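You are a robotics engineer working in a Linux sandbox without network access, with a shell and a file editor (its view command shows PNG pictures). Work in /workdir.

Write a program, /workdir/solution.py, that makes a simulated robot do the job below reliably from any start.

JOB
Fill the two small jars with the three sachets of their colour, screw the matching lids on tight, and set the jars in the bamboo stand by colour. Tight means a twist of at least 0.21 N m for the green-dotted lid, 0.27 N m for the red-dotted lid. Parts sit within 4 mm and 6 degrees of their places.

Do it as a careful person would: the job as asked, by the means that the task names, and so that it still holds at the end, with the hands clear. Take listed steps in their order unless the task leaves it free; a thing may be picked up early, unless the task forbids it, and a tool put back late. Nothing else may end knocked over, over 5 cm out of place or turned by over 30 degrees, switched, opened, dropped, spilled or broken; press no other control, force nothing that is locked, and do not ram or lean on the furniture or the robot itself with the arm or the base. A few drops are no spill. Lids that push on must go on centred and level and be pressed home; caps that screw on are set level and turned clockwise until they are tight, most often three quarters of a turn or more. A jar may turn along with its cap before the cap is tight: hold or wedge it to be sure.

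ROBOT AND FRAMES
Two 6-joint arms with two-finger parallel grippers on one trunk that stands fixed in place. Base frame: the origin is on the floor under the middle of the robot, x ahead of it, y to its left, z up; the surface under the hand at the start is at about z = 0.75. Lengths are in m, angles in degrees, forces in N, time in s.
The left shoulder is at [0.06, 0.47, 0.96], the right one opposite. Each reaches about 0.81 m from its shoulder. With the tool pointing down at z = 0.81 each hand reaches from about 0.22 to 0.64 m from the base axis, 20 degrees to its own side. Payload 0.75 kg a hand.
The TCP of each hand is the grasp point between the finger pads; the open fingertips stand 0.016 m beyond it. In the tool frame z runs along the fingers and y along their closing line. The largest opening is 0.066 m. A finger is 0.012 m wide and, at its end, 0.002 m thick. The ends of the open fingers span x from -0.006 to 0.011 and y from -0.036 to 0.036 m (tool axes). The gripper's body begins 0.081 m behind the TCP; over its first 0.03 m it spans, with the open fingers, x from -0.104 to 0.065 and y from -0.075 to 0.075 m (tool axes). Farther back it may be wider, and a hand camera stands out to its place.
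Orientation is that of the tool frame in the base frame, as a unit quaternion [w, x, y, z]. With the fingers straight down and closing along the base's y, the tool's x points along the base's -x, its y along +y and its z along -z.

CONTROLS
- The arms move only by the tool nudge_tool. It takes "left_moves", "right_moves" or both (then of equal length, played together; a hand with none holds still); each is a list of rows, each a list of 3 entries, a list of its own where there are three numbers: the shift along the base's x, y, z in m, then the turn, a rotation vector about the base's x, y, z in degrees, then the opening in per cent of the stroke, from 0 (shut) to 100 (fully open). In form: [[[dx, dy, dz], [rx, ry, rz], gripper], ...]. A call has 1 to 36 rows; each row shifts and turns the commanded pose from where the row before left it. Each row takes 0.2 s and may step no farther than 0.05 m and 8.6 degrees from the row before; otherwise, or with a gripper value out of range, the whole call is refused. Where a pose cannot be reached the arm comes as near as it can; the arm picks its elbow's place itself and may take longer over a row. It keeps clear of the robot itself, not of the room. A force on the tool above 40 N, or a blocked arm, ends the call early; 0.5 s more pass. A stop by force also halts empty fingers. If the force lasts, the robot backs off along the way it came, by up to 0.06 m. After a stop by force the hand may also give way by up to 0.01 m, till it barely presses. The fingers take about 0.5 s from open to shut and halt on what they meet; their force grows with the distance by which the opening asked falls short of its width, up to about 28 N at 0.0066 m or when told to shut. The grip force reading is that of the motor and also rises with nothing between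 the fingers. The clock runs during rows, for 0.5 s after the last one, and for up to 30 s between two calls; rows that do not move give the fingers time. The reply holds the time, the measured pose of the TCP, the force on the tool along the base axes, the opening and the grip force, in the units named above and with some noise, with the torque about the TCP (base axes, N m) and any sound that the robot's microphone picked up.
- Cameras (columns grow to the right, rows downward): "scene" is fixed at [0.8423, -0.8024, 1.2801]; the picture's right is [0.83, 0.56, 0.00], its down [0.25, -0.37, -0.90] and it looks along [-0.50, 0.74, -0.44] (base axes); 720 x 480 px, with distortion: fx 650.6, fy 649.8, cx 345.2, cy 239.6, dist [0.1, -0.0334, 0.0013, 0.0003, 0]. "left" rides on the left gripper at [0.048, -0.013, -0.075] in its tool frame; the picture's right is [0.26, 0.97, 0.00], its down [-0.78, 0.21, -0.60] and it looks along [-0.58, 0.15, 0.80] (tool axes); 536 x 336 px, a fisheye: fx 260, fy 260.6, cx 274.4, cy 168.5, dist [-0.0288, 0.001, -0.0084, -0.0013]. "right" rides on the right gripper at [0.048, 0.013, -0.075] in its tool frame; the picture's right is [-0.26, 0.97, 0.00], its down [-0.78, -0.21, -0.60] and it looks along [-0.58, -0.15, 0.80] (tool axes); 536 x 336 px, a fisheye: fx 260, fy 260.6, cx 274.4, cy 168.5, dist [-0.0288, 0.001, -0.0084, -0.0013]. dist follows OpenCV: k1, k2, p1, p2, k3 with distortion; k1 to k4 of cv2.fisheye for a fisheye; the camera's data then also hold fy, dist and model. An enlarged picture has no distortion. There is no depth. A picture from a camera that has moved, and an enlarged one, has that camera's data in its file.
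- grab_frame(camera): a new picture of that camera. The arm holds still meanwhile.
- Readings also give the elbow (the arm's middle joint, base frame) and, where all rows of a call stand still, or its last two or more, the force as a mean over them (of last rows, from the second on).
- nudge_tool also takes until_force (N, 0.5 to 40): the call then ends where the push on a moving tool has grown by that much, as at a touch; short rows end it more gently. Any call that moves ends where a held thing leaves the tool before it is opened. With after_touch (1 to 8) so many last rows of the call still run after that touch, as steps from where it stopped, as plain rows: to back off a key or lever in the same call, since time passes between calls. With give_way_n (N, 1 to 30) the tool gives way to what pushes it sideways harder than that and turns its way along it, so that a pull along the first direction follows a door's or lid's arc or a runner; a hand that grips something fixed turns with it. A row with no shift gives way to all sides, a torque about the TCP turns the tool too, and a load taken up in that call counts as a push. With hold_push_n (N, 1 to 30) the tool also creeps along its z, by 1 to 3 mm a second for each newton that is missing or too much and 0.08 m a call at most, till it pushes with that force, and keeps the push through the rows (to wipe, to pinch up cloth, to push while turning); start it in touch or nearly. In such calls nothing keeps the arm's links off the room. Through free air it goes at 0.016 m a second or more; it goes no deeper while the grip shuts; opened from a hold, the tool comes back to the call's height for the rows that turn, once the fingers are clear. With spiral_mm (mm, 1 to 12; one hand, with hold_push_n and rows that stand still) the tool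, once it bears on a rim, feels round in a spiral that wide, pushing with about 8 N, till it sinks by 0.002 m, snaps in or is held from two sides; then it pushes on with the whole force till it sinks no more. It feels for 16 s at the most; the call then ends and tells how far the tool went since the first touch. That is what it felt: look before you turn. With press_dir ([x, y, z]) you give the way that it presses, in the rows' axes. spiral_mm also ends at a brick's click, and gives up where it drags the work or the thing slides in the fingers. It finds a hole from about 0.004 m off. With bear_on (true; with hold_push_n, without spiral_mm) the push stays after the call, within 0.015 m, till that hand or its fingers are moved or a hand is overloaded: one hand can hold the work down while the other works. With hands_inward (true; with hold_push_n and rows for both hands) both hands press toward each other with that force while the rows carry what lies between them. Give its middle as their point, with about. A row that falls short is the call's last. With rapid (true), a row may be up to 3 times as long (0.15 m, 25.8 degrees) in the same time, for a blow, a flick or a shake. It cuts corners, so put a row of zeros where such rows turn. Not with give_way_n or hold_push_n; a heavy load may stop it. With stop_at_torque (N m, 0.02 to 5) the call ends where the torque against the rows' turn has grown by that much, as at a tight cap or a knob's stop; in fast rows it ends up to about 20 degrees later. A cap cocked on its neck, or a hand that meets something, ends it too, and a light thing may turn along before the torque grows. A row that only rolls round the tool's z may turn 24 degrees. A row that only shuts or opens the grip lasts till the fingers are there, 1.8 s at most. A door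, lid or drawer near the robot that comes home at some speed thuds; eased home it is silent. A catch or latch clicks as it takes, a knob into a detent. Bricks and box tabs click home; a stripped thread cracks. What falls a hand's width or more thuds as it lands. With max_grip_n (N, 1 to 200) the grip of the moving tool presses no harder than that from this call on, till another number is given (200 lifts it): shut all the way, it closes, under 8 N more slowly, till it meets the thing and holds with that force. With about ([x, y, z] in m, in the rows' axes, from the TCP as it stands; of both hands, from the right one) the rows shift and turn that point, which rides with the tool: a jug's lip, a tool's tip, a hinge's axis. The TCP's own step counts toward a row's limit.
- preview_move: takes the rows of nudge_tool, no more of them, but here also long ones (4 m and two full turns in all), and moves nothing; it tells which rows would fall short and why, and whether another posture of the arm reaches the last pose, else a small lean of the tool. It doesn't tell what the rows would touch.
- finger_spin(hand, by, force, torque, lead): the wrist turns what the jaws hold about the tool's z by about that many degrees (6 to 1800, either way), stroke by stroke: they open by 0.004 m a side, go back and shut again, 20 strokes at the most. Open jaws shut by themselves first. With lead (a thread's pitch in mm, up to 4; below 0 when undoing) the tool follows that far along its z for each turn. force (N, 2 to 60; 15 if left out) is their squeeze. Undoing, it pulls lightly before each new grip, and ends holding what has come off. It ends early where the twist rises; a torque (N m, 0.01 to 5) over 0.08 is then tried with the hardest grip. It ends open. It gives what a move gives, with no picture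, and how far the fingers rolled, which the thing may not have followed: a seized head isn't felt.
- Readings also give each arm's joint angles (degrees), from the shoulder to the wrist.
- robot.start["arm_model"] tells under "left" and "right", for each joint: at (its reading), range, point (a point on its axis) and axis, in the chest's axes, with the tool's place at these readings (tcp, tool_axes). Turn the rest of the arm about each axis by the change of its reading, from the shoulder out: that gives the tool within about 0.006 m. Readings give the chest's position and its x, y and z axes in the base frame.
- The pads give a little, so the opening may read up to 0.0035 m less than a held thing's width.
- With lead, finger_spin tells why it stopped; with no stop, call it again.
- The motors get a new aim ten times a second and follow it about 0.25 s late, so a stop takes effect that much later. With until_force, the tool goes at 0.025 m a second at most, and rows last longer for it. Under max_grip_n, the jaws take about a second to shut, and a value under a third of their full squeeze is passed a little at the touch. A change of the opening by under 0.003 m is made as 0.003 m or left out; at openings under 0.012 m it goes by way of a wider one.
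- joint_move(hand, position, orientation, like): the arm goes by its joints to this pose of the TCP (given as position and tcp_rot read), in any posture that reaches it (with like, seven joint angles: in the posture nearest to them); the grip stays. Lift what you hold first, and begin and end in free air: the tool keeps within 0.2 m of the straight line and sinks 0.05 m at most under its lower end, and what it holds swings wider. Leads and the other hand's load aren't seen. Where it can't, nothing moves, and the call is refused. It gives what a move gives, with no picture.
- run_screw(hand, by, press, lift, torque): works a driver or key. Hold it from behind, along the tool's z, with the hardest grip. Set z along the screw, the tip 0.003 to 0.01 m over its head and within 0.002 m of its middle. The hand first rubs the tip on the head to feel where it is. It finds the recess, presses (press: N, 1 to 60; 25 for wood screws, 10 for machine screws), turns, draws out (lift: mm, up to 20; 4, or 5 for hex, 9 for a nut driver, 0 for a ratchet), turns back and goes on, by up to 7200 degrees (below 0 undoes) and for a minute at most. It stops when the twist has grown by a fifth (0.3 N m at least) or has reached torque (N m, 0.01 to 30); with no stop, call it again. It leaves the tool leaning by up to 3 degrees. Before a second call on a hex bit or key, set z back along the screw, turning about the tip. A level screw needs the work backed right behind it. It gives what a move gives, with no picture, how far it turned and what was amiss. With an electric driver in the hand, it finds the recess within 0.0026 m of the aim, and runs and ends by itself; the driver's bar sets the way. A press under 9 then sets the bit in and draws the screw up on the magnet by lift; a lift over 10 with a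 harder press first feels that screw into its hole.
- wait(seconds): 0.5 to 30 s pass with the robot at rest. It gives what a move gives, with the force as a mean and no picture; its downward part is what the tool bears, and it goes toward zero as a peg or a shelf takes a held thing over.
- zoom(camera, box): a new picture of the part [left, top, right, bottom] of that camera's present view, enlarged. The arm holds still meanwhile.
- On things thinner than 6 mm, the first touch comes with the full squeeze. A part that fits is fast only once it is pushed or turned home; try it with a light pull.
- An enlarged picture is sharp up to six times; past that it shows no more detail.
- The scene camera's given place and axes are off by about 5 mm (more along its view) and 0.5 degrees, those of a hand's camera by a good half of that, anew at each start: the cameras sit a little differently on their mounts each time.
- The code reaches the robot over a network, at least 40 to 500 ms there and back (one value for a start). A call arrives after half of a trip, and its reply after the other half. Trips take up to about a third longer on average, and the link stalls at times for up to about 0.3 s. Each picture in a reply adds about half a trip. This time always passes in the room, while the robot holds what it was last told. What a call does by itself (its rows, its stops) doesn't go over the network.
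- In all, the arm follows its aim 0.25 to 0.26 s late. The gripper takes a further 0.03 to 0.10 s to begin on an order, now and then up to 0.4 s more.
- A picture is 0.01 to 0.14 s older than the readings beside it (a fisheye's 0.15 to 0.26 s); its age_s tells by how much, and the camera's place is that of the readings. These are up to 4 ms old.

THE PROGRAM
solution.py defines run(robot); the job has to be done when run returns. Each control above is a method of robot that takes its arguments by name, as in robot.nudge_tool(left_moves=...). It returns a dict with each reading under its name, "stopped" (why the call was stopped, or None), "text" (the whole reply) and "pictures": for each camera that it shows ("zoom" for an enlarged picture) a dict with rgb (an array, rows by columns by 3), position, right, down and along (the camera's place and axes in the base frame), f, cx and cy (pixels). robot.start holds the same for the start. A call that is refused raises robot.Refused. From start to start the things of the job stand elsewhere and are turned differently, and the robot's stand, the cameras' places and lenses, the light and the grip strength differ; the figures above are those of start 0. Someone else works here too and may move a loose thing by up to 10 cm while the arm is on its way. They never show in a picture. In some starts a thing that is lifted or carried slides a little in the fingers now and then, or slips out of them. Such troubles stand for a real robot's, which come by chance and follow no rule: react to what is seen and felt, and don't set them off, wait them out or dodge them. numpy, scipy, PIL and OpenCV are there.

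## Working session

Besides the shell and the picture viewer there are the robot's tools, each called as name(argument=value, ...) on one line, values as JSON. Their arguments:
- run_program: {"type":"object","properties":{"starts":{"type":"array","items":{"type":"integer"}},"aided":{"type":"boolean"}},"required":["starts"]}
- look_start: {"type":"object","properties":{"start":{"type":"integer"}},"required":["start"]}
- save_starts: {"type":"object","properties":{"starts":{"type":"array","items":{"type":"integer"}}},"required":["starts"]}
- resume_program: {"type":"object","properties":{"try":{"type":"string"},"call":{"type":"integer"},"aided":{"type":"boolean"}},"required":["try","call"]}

Start 0 reads:
time_s: 0.0
left_position: [0.3429, 0.0872, 1.0448]
left_tcp_rot: [-0.005, 0.001, 1.0, 0.004]
left_force: [0.1, -0.2, 0.3]
left_wrist_torque: [0.05, -0.02, 0.02]
left_opening: 0.0659
left_grasp_force: 0.0
left_joint angles: [53.5, 25.0, 0.0, 57.7, 0.1, 98.0, 53.4]
left_elbow: [0.1681, 0.325, 1.207]
right_position: [0.4462, -0.3247, 0.9952]
right_tcp_rot: [-0.005, -0.001, 1.0, -0.001]
right_force: [0.2, 0.5, 0.1]
right_wrist_torque: [-0.03, 0.03, -0.01]
right_opening: 0.0659
right_grasp_force: 0.1
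right_joint angles: [20.6, 11.6, 0.0, 87.5, 0.1, 81.6, 20.4]
right_elbow: [0.171, -0.4281, 1.2419]
chest position: [-0.0, 0.0, 0.9602]
chest axes: [[1.0, 0.0, 0.0], [0.0, 1.0, 0.0], [0.0, 0.0, 1.0]]
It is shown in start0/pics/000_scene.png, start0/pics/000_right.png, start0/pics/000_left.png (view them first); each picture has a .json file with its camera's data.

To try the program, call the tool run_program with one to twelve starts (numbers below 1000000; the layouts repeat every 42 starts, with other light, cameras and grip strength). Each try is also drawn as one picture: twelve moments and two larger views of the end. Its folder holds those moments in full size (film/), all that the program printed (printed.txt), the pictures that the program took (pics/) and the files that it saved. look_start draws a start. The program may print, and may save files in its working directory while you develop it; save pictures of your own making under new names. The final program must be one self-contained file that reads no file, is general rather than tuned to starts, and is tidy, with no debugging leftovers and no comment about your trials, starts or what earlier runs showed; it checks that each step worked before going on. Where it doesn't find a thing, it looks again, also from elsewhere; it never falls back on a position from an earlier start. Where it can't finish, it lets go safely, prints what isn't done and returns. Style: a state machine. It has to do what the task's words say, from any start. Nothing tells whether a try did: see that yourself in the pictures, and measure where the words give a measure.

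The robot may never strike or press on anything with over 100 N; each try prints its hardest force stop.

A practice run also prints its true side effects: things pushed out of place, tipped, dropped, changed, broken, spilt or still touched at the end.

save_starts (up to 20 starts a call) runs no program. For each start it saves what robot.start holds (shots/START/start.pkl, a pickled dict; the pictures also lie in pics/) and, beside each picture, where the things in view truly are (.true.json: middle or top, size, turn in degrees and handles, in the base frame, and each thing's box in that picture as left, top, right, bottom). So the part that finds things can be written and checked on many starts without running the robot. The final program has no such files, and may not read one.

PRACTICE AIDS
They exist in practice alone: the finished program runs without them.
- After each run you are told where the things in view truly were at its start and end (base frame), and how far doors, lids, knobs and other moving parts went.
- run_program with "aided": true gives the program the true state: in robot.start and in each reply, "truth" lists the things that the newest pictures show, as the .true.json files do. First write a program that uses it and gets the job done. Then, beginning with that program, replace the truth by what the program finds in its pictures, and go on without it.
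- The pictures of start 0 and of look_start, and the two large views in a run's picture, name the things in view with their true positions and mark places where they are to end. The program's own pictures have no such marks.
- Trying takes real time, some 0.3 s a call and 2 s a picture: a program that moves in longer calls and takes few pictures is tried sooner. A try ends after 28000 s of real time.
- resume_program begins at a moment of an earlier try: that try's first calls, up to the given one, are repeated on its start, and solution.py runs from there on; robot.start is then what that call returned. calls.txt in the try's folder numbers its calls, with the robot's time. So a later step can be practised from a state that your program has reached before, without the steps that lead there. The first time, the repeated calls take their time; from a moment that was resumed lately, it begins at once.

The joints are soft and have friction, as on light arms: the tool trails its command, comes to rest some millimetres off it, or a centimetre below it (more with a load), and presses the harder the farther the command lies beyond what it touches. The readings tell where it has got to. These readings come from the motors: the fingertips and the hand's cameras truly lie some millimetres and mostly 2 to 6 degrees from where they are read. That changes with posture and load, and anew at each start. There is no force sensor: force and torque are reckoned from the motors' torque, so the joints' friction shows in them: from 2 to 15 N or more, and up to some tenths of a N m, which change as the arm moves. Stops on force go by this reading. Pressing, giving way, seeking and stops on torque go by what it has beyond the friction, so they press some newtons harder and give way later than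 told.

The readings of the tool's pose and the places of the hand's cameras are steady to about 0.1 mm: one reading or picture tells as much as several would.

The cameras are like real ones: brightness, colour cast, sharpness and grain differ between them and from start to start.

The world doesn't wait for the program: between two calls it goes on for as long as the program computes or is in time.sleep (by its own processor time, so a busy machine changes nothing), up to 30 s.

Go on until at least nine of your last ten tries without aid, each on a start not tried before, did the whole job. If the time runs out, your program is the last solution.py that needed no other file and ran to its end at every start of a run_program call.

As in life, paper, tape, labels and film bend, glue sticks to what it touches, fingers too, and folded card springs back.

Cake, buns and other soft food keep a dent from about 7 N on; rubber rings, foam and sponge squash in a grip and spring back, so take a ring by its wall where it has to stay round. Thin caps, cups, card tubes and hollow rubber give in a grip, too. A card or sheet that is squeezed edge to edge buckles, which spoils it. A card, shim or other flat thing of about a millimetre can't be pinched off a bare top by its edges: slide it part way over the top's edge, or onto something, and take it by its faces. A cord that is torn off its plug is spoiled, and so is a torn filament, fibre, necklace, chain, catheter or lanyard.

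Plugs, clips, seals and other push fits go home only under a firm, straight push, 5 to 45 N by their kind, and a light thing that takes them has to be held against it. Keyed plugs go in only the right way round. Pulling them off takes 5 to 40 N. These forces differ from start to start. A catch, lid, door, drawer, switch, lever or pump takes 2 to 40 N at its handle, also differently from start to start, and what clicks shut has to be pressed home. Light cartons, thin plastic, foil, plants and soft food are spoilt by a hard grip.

```bash
cd /workdir; ls -laR . | head -50; cat start0/pics/*.json; nproc; free -g; python3 -c "import cv2, numpy, scipy; print(cv2.__version__, numpy.__version__, scipy.__version__)"; pip list 2>/dev/null
```

```text
.:
total 16
drwxr-xr-x  4 agent agent 4096 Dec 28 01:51 .
drwxr-xr-x 22 root  root  4096 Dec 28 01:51 ..
drwxr-xr-x  2 agent agent 4096 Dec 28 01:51 pics
drwxr-xr-x  3 agent agent 4096 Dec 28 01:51 start0

./pics:
total 8
drwxr-xr-x 2 agent agent 4096 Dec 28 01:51 .
drwxr-xr-x 4 agent agent 4096 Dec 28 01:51 ..

./start0:
total 12
drwxr-xr-x 3 agent agent 4096 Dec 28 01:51 .
drwxr-xr-x 4 agent agent 4096 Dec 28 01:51 ..
drwxr-xr-x 2 agent agent 4096 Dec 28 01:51 pics

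./start0/pics:
total 1048
drwxr-xr-x 2 agent agent   4096 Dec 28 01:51 .
drwxr-xr-x 3 agent agent   4096 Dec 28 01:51 ..
-rw-r--r-- 1 agent agent    274 Jan  1  1970 000_left.json
-rw-r--r-- 1 agent agent 300851 Jan  1  1970 000_left.png
-rw-r--r-- 1 agent agent    277 Jan  1  1970 000_right.json
-rw-r--r-- 1 agent agent 262322 Jan  1  1970 000_right.png
-rw-r--r-- 1 agent agent    271 Jan  1  1970 000_scene.json
-rw-r--r-- 1 agent agent 481119 Jan  1  1970 000_scene.png
{"position": [0.2948, 0.0743, 1.1191], "right": [-0.2556, 0.9668, 0.0098], "down": [0.7798, 0.2002, 0.5931], "along": [0.5714, 0.1592, -0.8051], "f": 260.0, "cx": 274.4, "cy": 168.5, "fy": 260.6, "dist": [-0.0288, 0.001, -0.0084, -0.0013], "model": "fisheye", "age_s": 0.22}{"position": [0.3987, -0.3119, 1.0702], "right": [0.2533, 0.9674, -0.0057], "down": [0.7817, -0.2012, 0.5903], "along": [0.5699, -0.154, -0.8072], "f": 260.0, "cx": 274.4, "cy": 168.5, "fy": 260.6, "dist": [-0.0288, 0.001, -0.0084, -0.0013], "model": "fisheye", "age_s": 0.212}{"position": [0.8423, -0.8024, 1.2801], "right": [0.83, 0.5578, 0.0], "down": [0.2475, -0.3683, -0.8962], "along": [-0.4999, 0.7438, -0.4437], "f": 650.6, "cx": 345.2, "cy": 239.6, "fy": 649.8, "dist": [0.1, -0.0334, 0.0013, 0.0003, 0], "model": "radial", "age_s": 0.077}2
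               total        used        free      shared  buff/cache   available
Mem:               3           0           3           0           0           3
Swap:              0           0           0
4.12.0 2.3.5 1.16.1
```

View /workdir/start0/pics/000_scene.png

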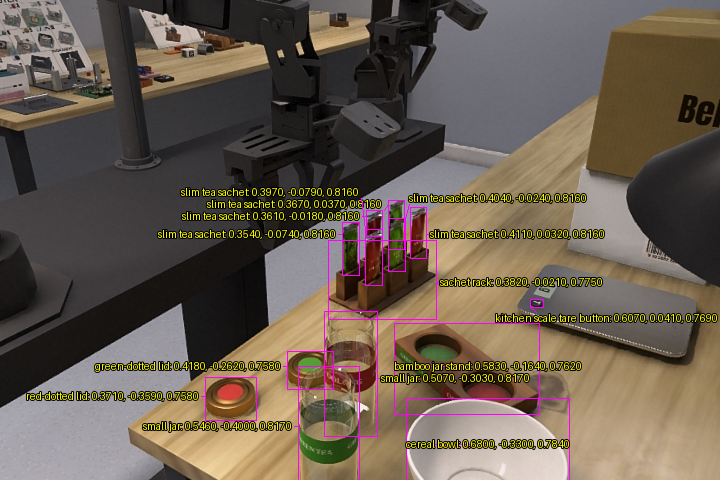

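View /workdir/start0/pics/000_right.png

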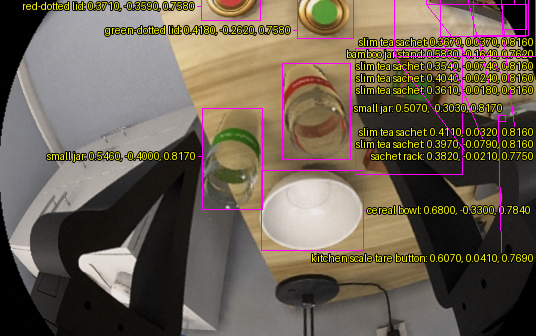

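View /workdir/start0/pics/000_left.png

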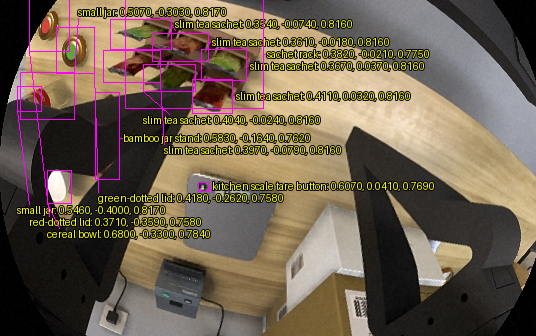

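save_starts(starts=[0,1,2,3,4,5,6,7,8,9,10,11,12,13,14,15,16,17,18,19])

```text
shots/0: start.pkl, pics/000_scene.true.json, pics/000_right.true.json, pics/000_left.true.json
shots/1: start.pkl, pics/000_scene.true.json, pics/000_right.true.json, pics/000_left.true.json
shots/2: start.pkl, pics/000_scene.true.json, pics/000_right.true.json, pics/000_left.true.json
shots/3: start.pkl, pics/000_scene.true.json, pics/000_right.true.json, pics/000_left.true.json
shots/4: start.pkl, pics/000_scene.true.json, pics/000_right.true.json, pics/000_left.true.json
shots/5: start.pkl, pics/000_scene.true.json, pics/000_right.true.json, pics/000_left.true.json
shots/6: start.pkl, pics/000_scene.true.json, pics/000_right.true.json, pics/000_left.true.json
shots/7: start.pkl, pics/000_scene.true.json, pics/000_right.true.json, pics/000_left.true.json
shots/8: start.pkl, pics/000_scene.true.json, pics/000_right.true.json, pics/000_left.true.json
shots/9: start.pkl, pics/000_scene.true.json, pics/000_right.true.json, pics/000_left.true.json
shots/10: start.pkl, pics/000_scene.true.json, pics/000_right.true.json, pics/000_left.true.json
shots/11: start.pkl, pics/000_scene.true.json, pics/000_right.true.json, pics/000_left.true.json
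shots/12: start.pkl, pics/000_scene.true.json, pics/000_right.true.json, pics/000_left.true.json
shots/13: start.pkl, pics/000_scene.true.json, pics/000_right.true.json, pics/000_left.true.json
shots/14: start.pkl, pics/000_scene.true.json, pics/000_right.true.json, pics/000_left.true.json
shots/15: start.pkl, pics/000_scene.true.json, pics/000_right.true.json, pics/000_left.true.json
shots/16: start.pkl, pics/000_scene.true.json, pics/000_right.true.json, pics/000_left.true.json
shots/17: start.pkl, pics/000_scene.true.json, pics/000_right.true.json, pics/000_left.true.json
shots/18: start.pkl, pics/000_scene.true.json, pics/000_right.true.json, pics/000_left.true.json
shots/19: start.pkl, pics/000_scene.true.json, pics/000_right.true.json, pics/000_left.true.json
```

```bash
cd /workdir; ls -R shots/0; cat shots/0/pics/000_scene.true.json; python3 -c "
import pickle
d=pickle.load(open('shots/0/start.pkl','rb'))
for k,v in d.items():
    if k=='pictures':
        for c,p in v.items(): print(c,{a:(b.shape if a=='rgb' else b) for a,b in p.items()})
    else: print(k,v)
"
```

```text
shots/0:
pics
start.pkl

shots/0/pics:
000_left.json
000_left.png
000_left.true.json
000_right.json
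000_right.png
000_right.true.json
000_scene.json
000_scene.png
000_scene.true.json
{"time_s": 0.0, "things": [{"name": "bamboo jar stand", "centre": [0.583, -0.164, 0.762], "size": [0.176, 0.084, 0.024], "yaw": -24.0, "tilt": 0, "foot_top_z": [0.75, 0.774], "box": [394, 323, 539, 414]}, {"name": "small jar", "centre": [0.546, -0.4, 0.817], "size": [0.058, 0.058, 0.134], "yaw": -121.0, "tilt": 0, "foot_top_z": [0.75, 0.884], "box": [298, 366, 359, 489]}, {"name": "slim tea sachet", "centre": [0.367, 0.037, 0.816], "size": [0.036, 0.12, 0.007], "yaw": -97.0, "tilt": 90, "foot_top_z": [0.756, 0.876], "box": [388, 200, 404, 249]}, {"name": "slim tea sachet", "centre": [0.354, -0.074, 0.816], "size": [0.036, 0.12, 0.007], "yaw": -97.0, "tilt": 90, "foot_top_z": [0.756, 0.876], "box": [342, 222, 359, 275]}, {"name": "slim tea sachet", "centre": [0.404, -0.024, 0.816], "size": [0.036, 0.12, 0.007], "yaw": -97.0, "tilt": 90, "foot_top_z": [0.756, 0.876], "box": [388, 218, 405, 271]}, {"name": "small jar", "centre": [0.507, -0.303, 0.817], "size": [0.058, 0.058, 0.134], "yaw": 137.0, "tilt": 0, "foot_top_z": [0.75, 0.884], "box": [324, 311, 377, 436]}, {"name": "slim tea sachet", "centre": [0.361, -0.018, 0.816], "size": [0.036, 0.12, 0.007], "yaw": -97.0, "tilt": 90, "foot_top_z": [0.756, 0.876], "box": [366, 210, 382, 236]}, {"name": "slim tea sachet", "centre": [0.411, 0.032, 0.816], "size": [0.036, 0.12, 0.007], "yaw": -97.0, "tilt": 90, "foot_top_z": [0.756, 0.876], "box": [410, 207, 426, 258]}, {"name": "slim tea sachet", "centre": [0.397, -0.079, 0.816], "size": [0.036, 0.12, 0.007], "yaw": -97.0, "tilt": 90, "foot_top_z": [0.756, 0.876], "box": [365, 229, 382, 285]}, {"name": "green-dotted lid", "centre": [0.418, -0.262, 0.758], "size": [0.06, 0.06, 0.016], "yaw": -85.0,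 "tilt": 0, "foot_top_z": [0.75, 0.766], "box": [287, 351, 333, 389]}, {"name": "red-dotted lid", "centre": [0.371, -0.359, 0.758], "size": [0.06, 0.06, 0.016], "yaw": -94.0, "tilt": 0, "foot_top_z": [0.75, 0.766], "box": [205, 377, 256, 420]}, {"name": "sachet rack", "centre": [0.382, -0.021, 0.775], "size": [0.172, 0.084, 0.05], "yaw": -97.0, "tilt": 0, "foot_top_z": [0.75, 0.8], "box": [328, 240, 436, 319]}, {"name": "cereal bowl", "centre": [0.68, -0.33, 0.784], "size": [0.15, 0.148, 0.068], "yaw": -90.0, "tilt": 0, "foot_top_z": [0.75, 0.818], "box": [406, 398, 569, 492]}, {"name": "kitchen scale tare button", "centre": [0.607, 0.041, 0.769], "handles": [[0.607, 0.041, 0.771]], "moves": "slides", "axis": [0.0, 0.0, -1.0], "now": -0.0, "shut_open": [0.0, 0.002], "box": [530, 299, 543, 307]}]}stopped None
text time_s: 0.0
left_position: [0.3429, 0.0872, 1.0448]
left_tcp_rot: [-0.005, 0.001, 1.0, 0.004]
left_force: [0.1, -0.2, 0.3]
left_wrist_torque: [0.05, -0.02, 0.02]
left_opening: 0.0659
left_grasp_force: 0.0
left_joint angles: [53.5, 25.0, 0.0, 57.7, 0.1, 98.0, 53.4]
left_elbow: [0.1681, 0.325, 1.207]
right_position: [0.4462, -0.3247, 0.9952]
right_tcp_rot: [-0.005, -0.001, 1.0, -0.001]
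right_force: [0.2, 0.5, 0.1]
right_wrist_torque: [-0.03, 0.03, -0.01]
right_opening: 0.0659
right_grasp_force: 0.1
right_joint angles: [20.6, 11.6, 0.0, 87.5, 0.1, 81.6, 20.4]
right_elbow: [0.171, -0.4281, 1.2419]
chest position: [-0.0, 0.0, 0.9602]
chest axes: [[1.0, 0.0, 0.0], [0.0, 1.0, 0.0], [0.0, 0.0, 1.0]]
time_s 0.0
left_position [0.3429, 0.0872, 1.0448]
left_tcp_rot [-0.005, 0.001, 1.0, 0.004]
left_force [0.1, -0.2, 0.3]
left_wrist_torque [0.05, -0.02, 0.02]
left_opening 0.0659
left_grasp_force 0.0
left_joint angles [53.5, 25.0, 0.0, 57.7, 0.1, 98.0, 53.4]
left_elbow [0.1681, 0.325, 1.207]
right_position [0.4462, -0.3247, 0.9952]
right_tcp_rot [-0.005, -0.001, 1.0, -0.001]
right_force [0.2, 0.5, 0.1]
right_wrist_torque [-0.03, 0.03, -0.01]
right_opening 0.0659
right_grasp_force 0.1
right_joint angles [20.6, 11.6, 0.0, 87.5, 0.1, 81.6, 20.4]
right_elbow [0.171, -0.4281, 1.2419]
chest position [-0.0, 0.0, 0.9602]
chest axes [[1.0, 0.0, 0.0], [0.0, 1.0, 0.0], [0.0, 0.0, 1.0]]
scene {'position': array([ 0.8423, -0.8024,  1.2801]), 'right': array([0.83  , 0.5578, 0.    ]), 'down': array([ 0.2475, -0.3683, -0.8962]), 'along': array([-0.4999,  0.7438, -0.4437]), 'f': 650.6, 'cx': 345.2, 'cy': 239.6, 'fy': 649.8, 'dist': array([ 0.1   , -0.0334,  0.0013,  0.0003,  0.    ]), 'model': 'radial', 'age_s': 0.077, 'rgb': (480, 720, 3)}
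right {'position': array([ 0.3987, -0.3119,  1.0702]), 'right': array([ 0.2533,  0.9674, -0.0057]), 'down': array([ 0.7817, -0.2012,  0.5903]), 'along': array([ 0.5699, -0.154 , -0.8072]), 'f': 260.0, 'cx': 274.4, 'cy': 168.5, 'fy': 260.6, 'dist': array([-0.0288,  0.001 , -0.0084, -0.0013]), 'model': 'fisheye', 'age_s': 0.212, 'rgb': (336, 536, 3)}
left {'position': array([0.2948, 0.0743, 1.1191]), 'right': array([-0.2556,  0.9668,  0.0098]), 'down': array([0.7798, 0.2002, 0.5931]), 'along': array([ 0.5714,  0.1592, -0.8051]), 'f': 260.0, 'cx': 274.4, 'cy': 168.5, 'fy': 260.6, 'dist': array([-0.0288,  0.001 , -0.0084, -0.0013]), 'model': 'fisheye', 'age_s': 0.22, 'rgb': (336, 536, 3)}
arm_model {'left': {'at': [53.5, 25.03, 0.0, 57.72, 0.09, 97.98, 53.37], 'range': [[-175.0, 175.0], [-104.0, 70.0], [0.0, 0.0], [2.0, 178.0], [-175.0, 175.0], [-105.0, 126.0], [-175.0, 175.0]], 'point': [[0.06, 0.47, -0.048], [0.06, 0.47, 0.0], [0.06, 0.47, 0.0], [0.1676, 0.3246, 0.2466], [0.2856, 0.1651, 0.2719], [0.3446, 0.0854, 0.2845], [0.3437, 0.0864, 0.1798]], 'axis': [[0.0, 0.0, -1.0], [0.8038, 0.5949, 0.0], [0.0, 0.0, 0.0], [0.8038, 0.5949, 0.0], [-0.5901, 0.7974, -0.1263], [0.8039, 0.5947, -0.0016], [0.0088, -0.0093, 0.9999]], 'slides': [False, False, False, False, False, False, False], 'tcp': [0.3429, 0.0873, 0.0848], 'tool_axes': [[-1.0, 0.0017, 0.008], [0.0017, 1.0, 0.0093], [-0.008, 0.0093, -0.9999]]}, 'right': {'at': [20.6, 11.55, 0.0, 87.48, 0.09, 81.61, 20.45], 'range': [[-175.0, 175.0], [-104.0, 70.0], [0.0, 0.0], [2.0, 178.0], [-175.0, 175.0], [-105.0, 126.0], [-175.0, 175.0]], 'point': [[0.06, -0.47, -0.0481], [0.06, -0.47, 0.0], [0.06, -0.47, 0.0], [0.1709, -0.4283, 0.282], [0.3558, -0.3588, 0.2506], [0.4482, -0.3241, 0.2349], [0.4471, -0.3243, 0.1302]], 'axis': [[0.0, 0.0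, 1.0], [-0.3518, 0.9361, 0.0], [0.0, 0.0, 0.0], [-0.3518, 0.9361, 0.0], [0.9245, 0.3475, -0.157], [-0.3516, 0.9361, 0.0015], [-0.011, -0.0025, -0.9999]], 'slides': [False, False, False, False, False, False, False], 'tcp': [0.4461, -0.3246, 0.0352], 'tool_axes': [[-0.9999, -0.0017, 0.0102], [-0.0017, 1.0, -0.0025], [-0.0102, -0.0025, -0.9999]]}}
```

save_starts(starts=[20,21,22,23,24,25,26,27,28,29,30,31,32,33,34,35,36,37,38,39])

```text
shots/20: start.pkl, pics/000_scene.true.json, pics/000_right.true.json, pics/000_left.true.json
shots/21: start.pkl, pics/000_scene.true.json, pics/000_right.true.json, pics/000_left.true.json
shots/22: start.pkl, pics/000_scene.true.json, pics/000_right.true.json, pics/000_left.true.json
shots/23: start.pkl, pics/000_scene.true.json, pics/000_right.true.json, pics/000_left.true.json
shots/24: start.pkl, pics/000_scene.true.json, pics/000_right.true.json, pics/000_left.true.json
shots/25: start.pkl, pics/000_scene.true.json, pics/000_right.true.json, pics/000_left.true.json
shots/26: start.pkl, pics/000_scene.true.json, pics/000_right.true.json, pics/000_left.true.json
shots/27: start.pkl, pics/000_scene.true.json, pics/000_right.true.json, pics/000_left.true.json
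shots/28: start.pkl, pics/000_scene.true.json, pics/000_right.true.json, pics/000_left.true.json
shots/29: start.pkl, pics/000_scene.true.json, pics/000_right.true.json, pics/000_left.true.json
shots/30: start.pkl, pics/000_scene.true.json, pics/000_right.true.json, pics/000_left.true.json
shots/31: start.pkl, pics/000_scene.true.json, pics/000_right.true.json, pics/000_left.true.json
shots/32: start.pkl, pics/000_scene.true.json, pics/000_right.true.json, pics/000_left.true.json
shots/33: start.pkl, pics/000_scene.true.json, pics/000_right.true.json, pics/000_left.true.json
shots/34: start.pkl, pics/000_scene.true.json, pics/000_right.true.json, pics/000_left.true.json
shots/35: start.pkl, pics/000_scene.true.json, pics/000_right.true.json, pics/000_left.true.json
shots/36: start.pkl, pics/000_scene.true.json, pics/000_right.true.json, pics/000_left.true.json
shots/37: start.pkl, pics/000_scene.true.json, pics/000_right.true.json, pics/000_left.true.json
shots/38: start.pkl, pics/000_scene.true.json, pics/000_right.true.json, pics/000_left.true.json
shots/39: start.pkl, pics/000_scene.true.json, pics/000_right.true.json, pics/000_left.true.json
```

```bash
cd /workdir; mkdir -p tmp; cat > tools_montage.py <<'E'
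import sys, cv2, numpy as np
def montage(paths, out, cols=3, scale=1.0, labels=None):
    ims=[]
    for i,p in enumerate(paths):
        im=cv2.imread(p) if isinstance(p,str) else p
        if scale!=1: im=cv2.resize(im,None,fx=scale,fy=scale,interpolation=cv2.INTER_AREA if scale<1 else cv2.INTER_CUBIC)
        im=im.copy()
        if labels is not None:
            cv2.putText(im,str(labels[i]),(4,16),cv2.FONT_HERSHEY_SIMPLEX,0.55,(0,255,255),1,cv2.LINE_AA)
        ims.append(im)
    h=max(i.shape[0] for i in ims); w=max(i.shape[1] for i in ims)
    rows=(len(ims)+cols-1)//cols
    M=np.zeros((rows*h,cols*w,3),np.uint8)
    for i,im in enumerate(ims):
        M[(i//cols)*h:(i//cols)*h+im.shape[0],(i%cols)*w:(i%cols)*w+im.shape[1]]=im
    cv2.imwrite(out,M)
E
python3 -c "
from tools_montage import *
montage([f'shots/{i}/pics/000_scene.png' for i in range(12)],'tmp/m1.png',3,0.85,list(range(12)))
montage([f'shots/{i}/pics/000_scene.png' for i in range(12,24)],'tmp/m2.png',3,0.85,list(range(12,24)))
"
python3 - <<'E'
import json,pickle,numpy as np
for i in range(40):
    T={}
    for c in ['scene','left','right']:
        for t in json.load(open(f'shots/{i}/pics/000_{c}.true.json'))['things']:
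            T[(t['name'],tuple(t['centre']))]=t
    d=pickle.load(open(f'shots/{i}/start.pkl','rb'))
    s=''
    for (n,c),t in T.items():
        if 'sachet' in n and 'rack' not in n: continue
        if n in('bamboo jar stand','sachet rack'): s+=f" {n.split()[-1]}({c[0]:.2f},{c[1]:.2f},{t['yaw']:.0f})"
        elif 'jar' in n or 'lid' in n: s+=f" {n[:1]}({c[0]:.2f},{c[1]:.2f})"
    print(i,s, np.round(d['pictures']['scene']['position'],2), [t['foot_top_z'][0] for t in T.values() if t['name']=='sachet rack'])
E
```

```text
0  stand(0.58,-0.16,-24) s(0.55,-0.40) s(0.51,-0.30) g(0.42,-0.26) r(0.37,-0.36) rack(0.38,-0.02,-97) [ 0.84 -0.8   1.28] [0.75]
1  stand(0.45,0.02,92) s(0.43,-0.29) s(0.61,-0.07) g(0.32,-0.19) r(0.45,-0.13) rack(0.32,0.13,-94) [ 0.65 -1.15  1.13] [0.75]
2  stand(0.47,-0.12,147) s(0.50,-0.36) s(0.49,-0.27) g(0.34,-0.27) r(0.34,-0.35) rack(0.39,0.15,-85) [ 0.28 -0.88  1.2 ] [0.75]
3  stand(0.52,-0.19,25) s(0.48,-0.42) s(0.43,-0.32) g(0.33,-0.31) r(0.33,-0.45) rack(0.36,0.07,-101) [ 0.88 -1.16  1.4 ] [0.75]
4  stand(0.40,-0.09,28) s(0.43,-0.33) s(0.47,-0.22) g(0.34,-0.22) r(0.34,-0.32) rack(0.39,0.12,-97) [ 0.17 -0.86  1.07] [0.75]
5  stand(0.50,0.02,175) s(0.53,-0.27) s(0.59,-0.16) g(0.50,-0.10) r(0.45,-0.27) rack(0.52,0.18,-90) [0.39 1.02 1.33] [0.75]
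6  stand(0.49,-0.22,42) s(0.40,-0.49) s(0.41,-0.36) g(0.29,-0.33) r(0.29,-0.49) rack(0.34,0.02,-106) [0.45 0.65 1.23] [0.75]
7  stand(0.56,-0.07,-19) s(0.56,-0.32) s(0.56,-0.19) g(0.40,-0.21) r(0.39,-0.30) rack(0.39,0.06,-101) [0.58 0.68 1.09] [0.75]
8  stand(0.39,-0.07,-111) s(0.49,-0.33) s(0.45,-0.23) g(0.36,-0.22) r(0.32,-0.35) rack(0.46,0.15,-91) [-0.23  0.47  1.07] [0.75]
9  stand(0.52,-0.06,7) s(0.38,-0.22) s(0.49,-0.18) g(0.35,-0.07) r(0.39,-0.32) rack(0.37,0.18,-102) [ 0.03 -0.76  1.2 ] [0.75]
10  stand(0.60,-0.09,56) s(0.49,-0.35) s(0.45,-0.25) g(0.37,-0.22) r(0.38,-0.32) rack(0.46,0.17,-96) [0.22 0.72 1.16] [0.75]
11  stand(0.45,-0.11,-42) s(0.49,-0.38) s(0.49,-0.27) g(0.31,-0.28) r(0.38,-0.38) rack(0.37,0.14,-79) [ 0.4  -0.92  1.12] [0.75]
12  stand(0.46,-0.10,158) s(0.51,-0.40) s(0.53,-0.28) g(0.41,-0.29) r(0.41,-0.40) rack(0.40,0.13,-66) [0.58 0.65 1.22] [0.75]
13  stand(0.55,-0.00,-27) s(0.44,-0.30) s(0.45,-0.15) g(0.35,-0.14) r(0.32,-0.24) rack(0.38,0.20,-112) [ 0.35 -1.16  1.14] [0.75]
14  stand(0.54,-0.01,-171) s(0.46,-0.27) s(0.50,-0.12) g(0.37,-0.14) r(0.35,-0.23) rack(0.35,0.23,-91) [ 0.86 -0.6   1.2 ] [0.75]
15  stand(0.53,0.00,-27) s(0.49,-0.30) s(0.48,-0.14) g(0.34,-0.17) r(0.38,-0.25) rack(0.42,0.20,-119) [ 0.6  -0.74  1.23] [0.75]
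16  stand(0.42,-0.06,-139) s(0.50,-0.35) s(0.49,-0.20) g(0.34,-0.27) r(0.38,-0.36) rack(0.37,0.14,-91) [ 0.59 -0.86  1.1 ] [0.75]
17  stand(0.55,-0.08,-51) s(0.47,-0.34) s(0.56,-0.29) g(0.40,-0.22) r(0.39,-0.32) rack(0.37,0.07,-98) [-0.12 -1.08  1.39] [0.75]
18  stand(0.54,-0.03,-164) s(0.44,-0.34) s(0.46,-0.20) g(0.33,-0.22) r(0.33,-0.30) rack(0.42,0.16,-81) [ 0.4  -1.19  1.31] [0.75]
19  stand(0.46,-0.15,149) s(0.43,-0.42) s(0.47,-0.32) g(0.37,-0.30) r(0.34,-0.45) rack(0.43,0.04,-80) [ 0.07 -0.9   1.22] [0.75]
20  stand(0.56,-0.02,-43) s(0.44,-0.26) s(0.50,-0.17) g(0.31,-0.11) r(0.34,-0.27) rack(0.42,0.25,-89) [ 0.53 -0.77  1.12] [0.75]
21  stand(0.58,-0.09,79) s(0.49,-0.30) s(0.46,-0.18) g(0.34,-0.22) r(0.39,-0.33) rack(0.36,0.17,-94) [ 0.79 -0.77  1.15] [0.75]
22  stand(0.49,-0.09,-23) s(0.46,-0.38) s(0.45,-0.26) g(0.32,-0.26) r(0.36,-0.37) rack(0.45,0.13,-81) [ 0.43 -0.89  1.19] [0.75]
23  stand(0.43,-0.10,-57) s(0.52,-0.41) s(0.47,-0.28) g(0.36,-0.27) r(0.38,-0.39) rack(0.42,0.14,-104) [0.15 0.69 1.09] [0.75]
24  stand(0.53,-0.20,-174) s(0.47,-0.47) s(0.44,-0.31) g(0.31,-0.31) r(0.34,-0.40) rack(0.40,0.07,-90) [ 0.27 -1.33  1.31] [0.75]
25  stand(0.43,-0.12,16) s(0.49,-0.38) s(0.47,-0.27) g(0.35,-0.26) r(0.39,-0.39) rack(0.37,0.12,-60) [ 0.37 -0.91  1.18] [0.75]
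26  stand(0.48,-0.13,164) s(0.54,-0.45) s(0.52,-0.28) g(0.43,-0.31) r(0.37,-0.39) rack(0.46,0.06,-92) [ 0.49 -0.92  1.23] [0.75]
27  stand(0.52,-0.07,-179) s(0.50,-0.35) s(0.49,-0.21) g(0.40,-0.26) r(0.41,-0.40) rack(0.50,0.13,-97) [ 0.64 -0.84  1.23] [0.75]
28  stand(0.35,-0.24,-177) s(0.45,-0.47) s(0.41,-0.38) g(0.31,-0.34) r(0.27,-0.47) rack(0.37,-0.01,-84) [ 0.2  -0.95  1.25] [0.75]
29  stand(0.45,-0.15,2) s(0.50,-0.44) s(0.43,-0.34) g(0.34,-0.32) r(0.33,-0.43) rack(0.43,0.04,-79) [ 0.01 -1.28  1.11] [0.75]
30  stand(0.49,-0.15,-170) s(0.44,-0.41) s(0.44,-0.27) g(0.34,-0.27) r(0.36,-0.43) rack(0.39,0.07,-74) [ 0.38 -0.98  1.14] [0.75]
31  stand(0.41,-0.09,106) s(0.48,-0.40) s(0.49,-0.26) g(0.38,-0.24) r(0.36,-0.37) rack(0.42,0.14,-68) [0.51 0.66 1.21] [0.75]
32  stand(0.54,-0.17,-93) s(0.54,-0.44) s(0.50,-0.32) g(0.40,-0.32) r(0.41,-0.43) rack(0.41,0.02,-92) [ 0.58 -0.96  1.11] [0.75]
33  stand(0.58,-0.11,-7) s(0.51,-0.37) s(0.53,-0.26) g(0.40,-0.22) r(0.42,-0.32) rack(0.44,0.09,-100) [ 0.13 -0.88  1.12] [0.75]
34  stand(0.52,-0.13,-3) s(0.47,-0.34) s(0.50,-0.25) g(0.33,-0.20) r(0.34,-0.33) rack(0.38,0.05,-94) [-0.11 -1.14  1.26] [0.75]
35  stand(0.43,-0.10,173) s(0.48,-0.42) s(0.44,-0.27) g(0.35,-0.24) r(0.34,-0.35) rack(0.40,0.10,-113) [0.45 0.68 1.07] [0.75]
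36  stand(0.60,-0.03,-167) s(0.55,-0.29) s(0.60,-0.19) g(0.48,-0.16) r(0.47,-0.25) rack(0.53,0.22,-90) [0.31 0.72 1.22] [0.75]
37  stand(0.47,-0.15,71) s(0.46,-0.42) s(0.42,-0.33) g(0.31,-0.31) r(0.30,-0.40) rack(0.34,0.00,-91) [0.32 0.62 1.24] [0.75]
38  stand(0.50,-0.12,-50) s(0.50,-0.39) s(0.50,-0.30) g(0.34,-0.27) r(0.34,-0.36) rack(0.39,0.13,-92) [ 0.47 -0.92  1.2 ] [0.75]
39  stand(0.57,-0.12,114) s(0.46,-0.41) s(0.47,-0.30) g(0.34,-0.26) r(0.38,-0.34) rack(0.39,0.14,-62) [ 0.52 -0.97  1.1 ] [0.75]
```

View /workdir/tmp/m1.png

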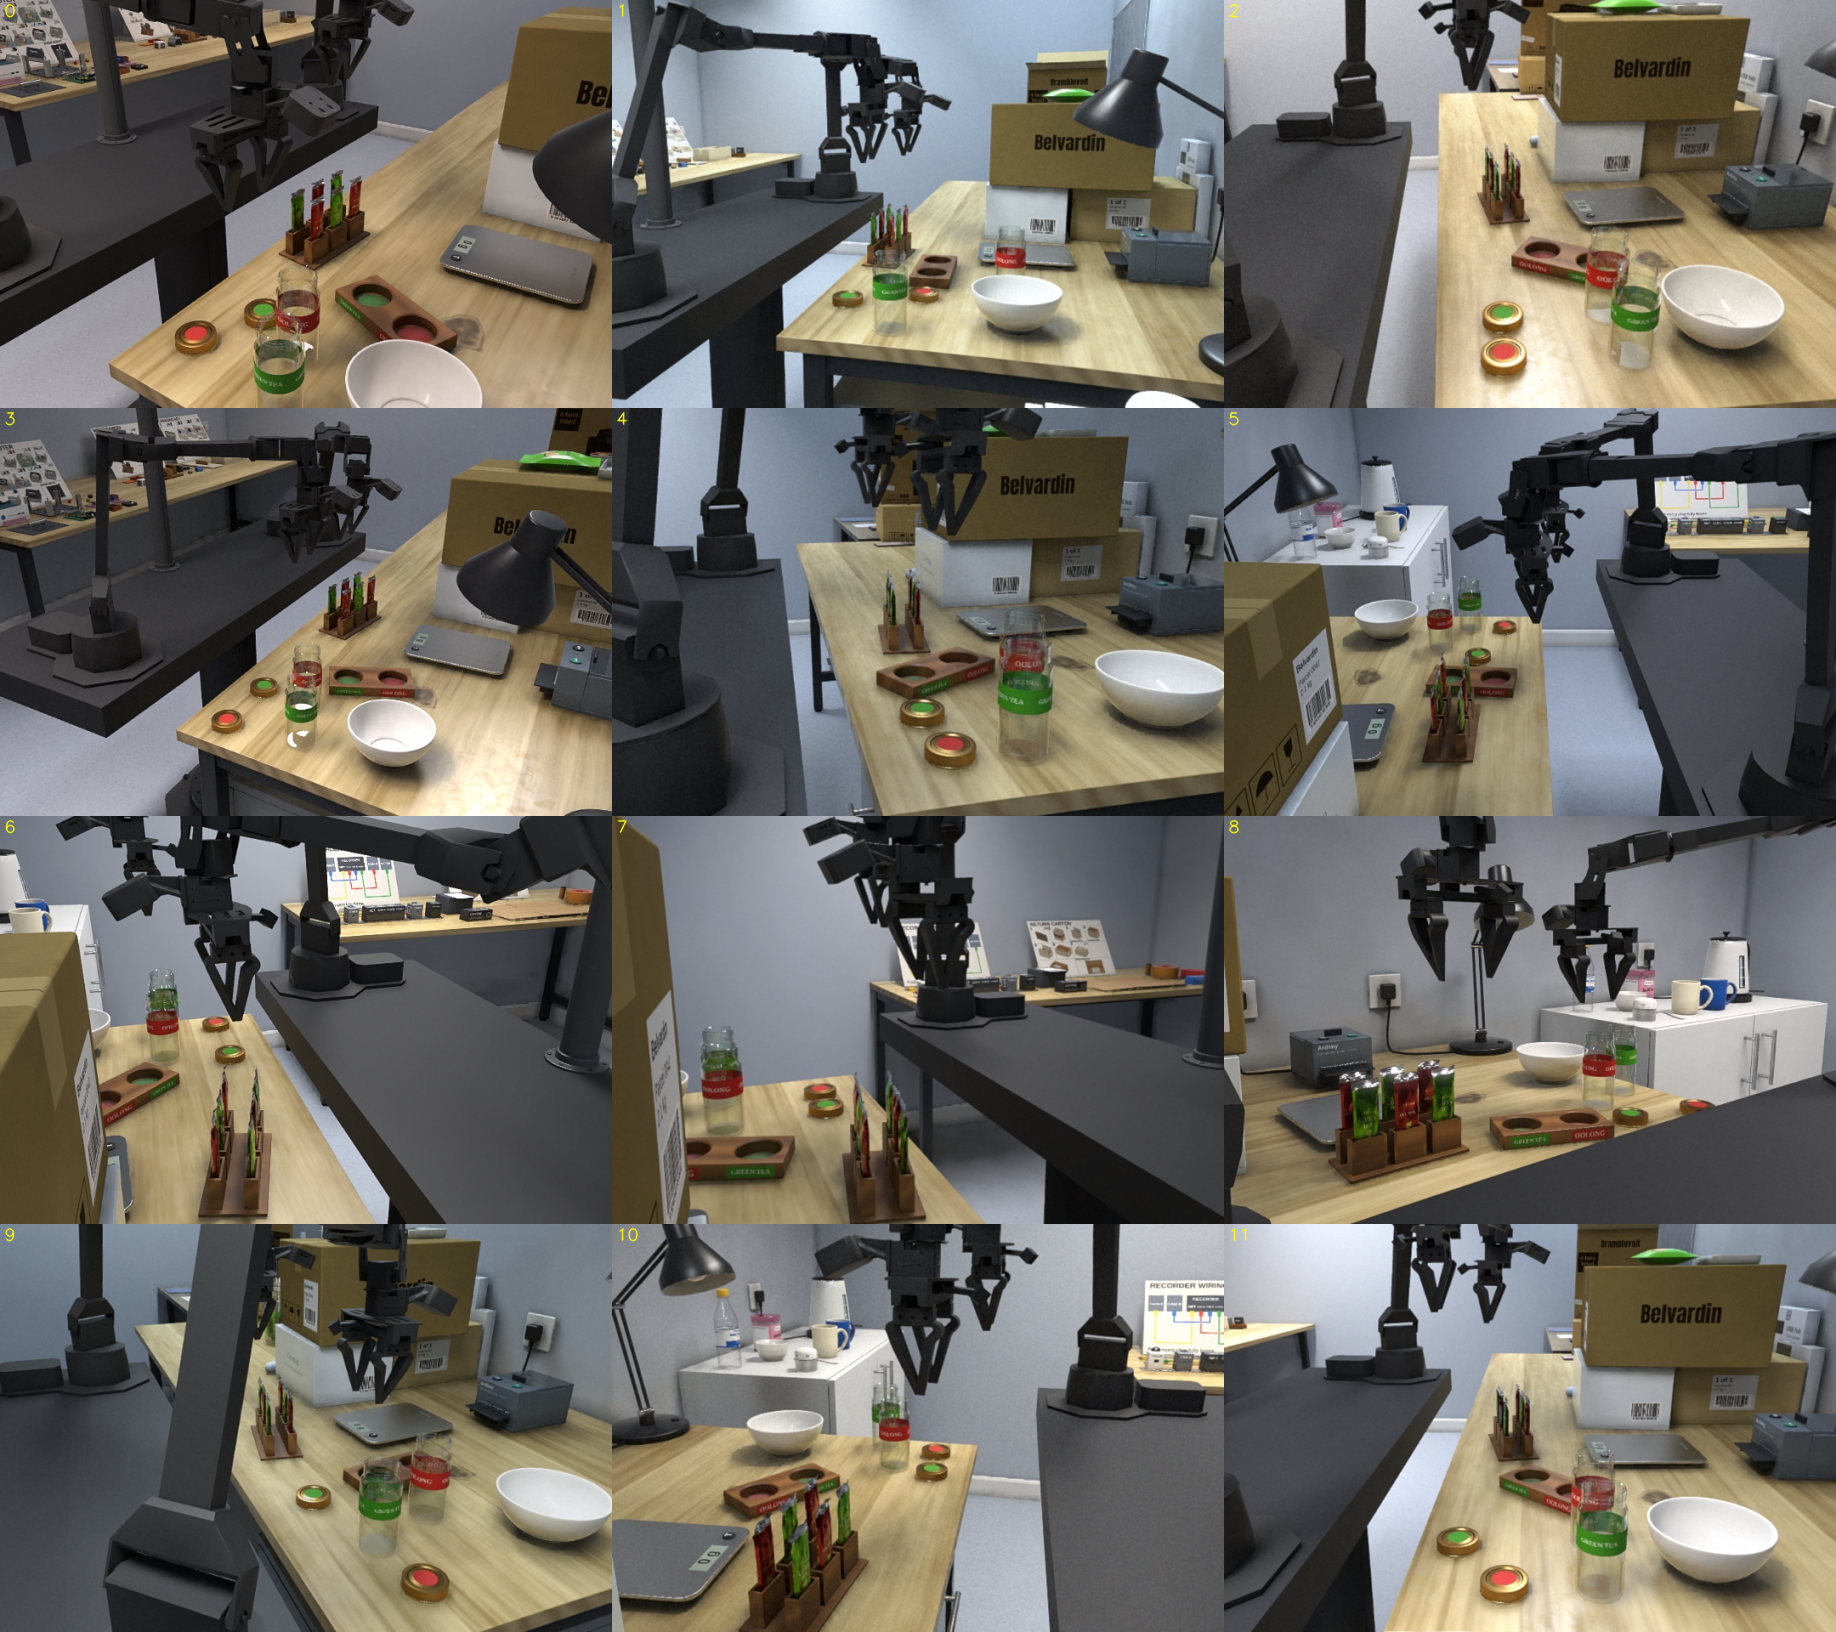

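```bash
cd /workdir; python3 -c "
from tools_montage import *
montage([f'shots/{i}/pics/000_{c}.png' for i in range(8) for c in ('left','right')],'tmp/m1.png',4,0.9,[f'{i}{c}' for i in range(8) for c in 'LR'])
"
python3 - <<'E'
import json,pickle,numpy as np
for i in range(0,40,3):
    d=pickle.load(open(f'shots/{i}/start.pkl','rb'))
    print(i,d['left_position'],d['left_tcp_rot'],d['right_position'],d['right_tcp_rot'],d['arm_model']['left']['point'][1], d['chest position'])
    for c in ('left','right','scene'):
        p=d['pictures'][c]; print('   ',c,p['f'],p['cx'],p['cy'],p.get('dist'),p['rgb'].shape)
S={}
for i in range(40):
    for c in ['scene','left','right']:
        for t in json.load(open(f'shots/{i}/pics/000_{c}.true.json'))['things']:
            S.setdefault(t['name'],set()).add((tuple(t.get('size',[])),tuple(t.get('foot_top_z',[]))))
for k,v in S.items(): print(k,v)
E
```

```text
0 [0.3429, 0.0872, 1.0448] [-0.005, 0.001, 1.0, 0.004] [0.4462, -0.3247, 0.9952] [-0.005, -0.001, 1.0, -0.001] [0.06, 0.47, 0.0] [-0.0, 0.0, 0.9602]
    left 260.0 274.4 168.5 [-0.0288  0.001  -0.0084 -0.0013] (336, 536, 3)
    right 260.0 274.4 168.5 [-0.0288  0.001  -0.0084 -0.0013] (336, 536, 3)
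    scene 650.6 345.2 239.6 [ 0.1    -0.0334  0.0013  0.0003  0.    ] (480, 720, 3)
3 [0.3513, 0.0406, 1.0124] [-0.005, 0.002, 1.0, 0.006] [0.3629, -0.2077, 1.0384] [-0.004, 0.0, 1.0, -0.003] [0.06, 0.47, 0.0] [0.0, 0.0, 0.9599]
    left 260.0 274.4 168.5 [-0.0288  0.001  -0.0084 -0.0013] (336, 536, 3)
    right 260.0 274.4 168.5 [-0.0288  0.001  -0.0084 -0.0013] (336, 536, 3)
    scene 650.6 345.2 239.6 [ 0.1    -0.0334  0.0013  0.0003  0.    ] (480, 720, 3)
6 [0.3491, 0.0615, 1.019] [-0.005, 0.0, 1.0, 0.006] [0.4239, -0.312, 1.0617] [-0.004, 0.0, 1.0, -0.003] [0.06, 0.47, 0.0] [-0.0001, -0.0001, 0.9599]
    left 260.0 274.4 168.5 [-0.0288  0.001  -0.0084 -0.0013] (336, 536, 3)
    right 260.0 274.4 168.5 [-0.0288  0.001  -0.0084 -0.0013] (336, 536, 3)
    scene 650.6 345.2 239.6 [ 0.1    -0.0334  0.0013  0.0003  0.    ] (480, 720, 3)
9 [0.3225, 0.1467, 1.0031] [-0.003, 0.001, 1.0, 0.005] [0.3907, -0.1488, 0.9714] [-0.004, 0.0, 1.0, -0.004] [0.06, 0.47, 0.0] [0.0001, 0.0002, 0.96]
    left 260.0 274.4 168.5 [-0.0288  0.001  -0.0084 -0.0013] (336, 536, 3)
    right 260.0 274.4 168.5 [-0.0288  0.001  -0.0084 -0.0013] (336, 536, 3)
    scene 611.5 345.2 239.6 [ 0.1    -0.0334  0.0013  0.0003  0.    ] (480, 720, 3)
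12 [0.3158, 0.1611, 1.0409] [-0.004, 0.0, 1.0, 0.004] [0.3155, -0.1616, 1.0847] [-0.004, -0.001, 1.0, -0.004] [0.06, 0.47, 0.0] [-0.0, 0.0, 0.9601]
    left 260.0 274.4 168.5 [-0.0288  0.001  -0.0084 -0.0013] (336, 536, 3)
    right 260.0 274.4 168.5 [-0.0288  0.001  -0.0084 -0.0013] (336, 536, 3)
    scene 650.6 345.2 239.6 [ 0.1    -0.0334  0.0013  0.0003  0.    ] (480, 720, 3)
15 [0.4234, 0.289, 1.0145] [-0.005, 0.0, 1.0, 0.002] [0.3496, -0.0552, 0.9696] [-0.004, 0.0, 1.0, -0.006] [0.06, 0.47, 0.0] [-0.0002, -0.0, 0.96]
    left 260.0 274.4 168.5 [-0.0288  0.001  -0.0084 -0.0013] (336, 536, 3)
    right 260.0 274.4 168.5 [-0.0288  0.001  -0.0084 -0.0013] (336, 536, 3)
    scene 577.0 345.2 239.6 [ 0.1    -0.0334  0.0013  0.0003  0.    ] (480, 720, 3)
18 [0.3247, 0.1418, 1.0291] [-0.003, 0.001, 1.0, 0.005] [0.329, -0.1312, 1.0593] [-0.004, 0.0, 1.0, -0.005] [0.06, 0.47, 0.0] [-0.0001, 0.0001, 0.96]
    left 260.0 274.4 168.5 [-0.0288  0.001  -0.0084 -0.0013] (336, 536, 3)
    right 260.0 274.4 168.5 [-0.0288  0.001  -0.0084 -0.0013] (336, 536, 3)
    scene 650.6 345.2 239.6 [ 0.1    -0.0334  0.0013  0.0003  0.    ] (480, 720, 3)
21 [0.3259, 0.1395, 1.007] [-0.003, 0.001, 1.0, 0.005] [0.3806, -0.1725, 0.971] [-0.005, -0.001, 1.0, -0.004] [0.06, 0.47, 0.0] [0.0001, -0.0001, 0.96]
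    left 260.0 274.4 168.5 [-0.0288  0.001  -0.0084 -0.0013] (336, 536, 3)
    right 260.0 274.4 168.5 [-0.0288  0.001  -0.0084 -0.0013] (336, 536, 3)
    scene 640.4 345.2 239.6 [ 0.1    -0.0334  0.0013  0.0003  0.    ] (480, 720, 3)
24 [0.2757, 0.0891, 1.0616] [-0.004, 0.001, 1.0, 0.005] [0.4514, -0.3271, 1.0331] [-0.006, -0.001, 1.0, 0.0] [0.06, 0.47, 0.0] [-0.0, -0.0001, 0.9601]
    left 260.0 274.4 168.5 [-0.0288  0.001  -0.0084 -0.0013] (336, 536, 3)
    right 260.0 274.4 168.5 [-0.0288  0.001  -0.0084 -0.0013] (336, 536, 3)
    scene 650.6 345.2 239.6 [ 0.1    -0.0334  0.0013  0.0003  0.    ] (480, 720, 3)
27 [0.3271, 0.7145, 0.9881] [-0.013, -0.001, 1.0, -0.011] [0.3341, -0.1171, 1.049] [-0.004, -0.001, 1.0, -0.005] [0.06, 0.47, 0.0] [-0.0001, -0.0001, 0.9602]
    left 260.0 274.4 168.5 [-0.0288  0.001  -0.0084 -0.0013] (336, 536, 3)
    right 260.0 274.4 168.5 [-0.0288  0.001  -0.0084 -0.0013] (336, 536, 3)
    scene 539.2 345.2 239.6 [ 0.1    -0.0334  0.0013  0.0003  0.    ] (480, 720, 3)
30 [0.2788, 0.0798, 1.0629] [-0.004, 0.001, 1.0, 0.006] [0.47, -0.3428, 1.0073] [-0.004, -0.001, 1.0, -0.003] [0.06, 0.47, 0.0] [0.0, -0.0, 0.96]
    left 260.0 274.4 168.5 [-0.0288  0.001  -0.0084 -0.0013] (336, 536, 3)
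    right 260.0 274.4 168.5 [-0.0288  0.001  -0.0084 -0.0013] (336, 536, 3)
    scene 633.1 345.2 239.6 [ 0.1    -0.0334  0.0013  0.0003  0.    ] (480, 720, 3)
33 [0.3932, 0.1435, 0.9708] [-0.003, 0.0, 1.0, 0.005] [0.33, -0.128, 1.0174] [-0.003, 0.001, 1.0, -0.004] [0.06, 0.47, 0.0] [0.0001, 0.0001, 0.9601]
    left 260.0 274.4 168.5 [-0.0288  0.001  -0.0084 -0.0013] (336, 536, 3)
    right 260.0 274.4 168.5 [-0.0288  0.001  -0.0084 -0.0013] (336, 536, 3)
    scene 650.6 345.2 239.6 [ 0.1    -0.0334  0.0013  0.0003  0.    ] (480, 720, 3)
36 [0.3663, 0.2023, 0.9958] [-0.003, 0.001, 1.0, 0.004] [0.3449, -0.0787, 0.9995] [-0.003, -0.001, 1.0, -0.005] [0.06, 0.47, 0.0] [0.0001, 0.0002, 0.96]
    left 260.0 274.4 168.5 [-0.0288  0.001  -0.0084 -0.0013] (336, 536, 3)
    right 260.0 274.4 168.5 [-0.0288  0.001  -0.0084 -0.0013] (336, 536, 3)
    scene 641.9 345.2 239.6 [ 0.1    -0.0334  0.0013  0.0003  0.    ] (480, 720, 3)
39 [0.317, 0.1592, 1.0367] [-0.004, 0.0, 1.0, 0.005] [0.3246, -0.1409, 0.9931] [-0.003, 0.0, 1.0, -0.005] [0.06, 0.47, 0.0] [-0.0002, -0.0001, 0.9601]
    left 260.0 274.4 168.5 [-0.0288  0.001  -0.0084 -0.0013] (336, 536, 3)
    right 260.0 274.4 168.5 [-0.0288  0.001  -0.0084 -0.0013] (336, 536, 3)
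    scene 650.6 345.2 239.6 [ 0.1    -0.0334  0.0013  0.0003  0.    ] (480, 720, 3)
bamboo jar stand {((0.176, 0.084, 0.024), (0.75, 0.774))}
small jar {((0.058, 0.058, 0.134), (0.75, 0.884))}
slim tea sachet {((0.036, 0.12, 0.007), (0.756, 0.876))}
green-dotted lid {((0.06, 0.06, 0.016), (0.75, 0.766))}
red-dotted lid {((0.06, 0.06, 0.016), (0.75, 0.766))}
sachet rack {((0.172, 0.084, 0.05), (0.75, 0.8))}
cereal bowl {((0.15, 0.148, 0.068), (0.75, 0.818))}
kitchen scale tare button {((), ())}
kitchen scale {((0.17, 0.22, 0.018), (0.75, 0.768))}
big white box {((0.28, 0.215, 0.155), (0.75, 0.905))}
game controller {((0.072, 0.139, 0.046), (0.75, 0.796))}
controller grip button {((), ())}
controller thumb stick {((), ())}
```

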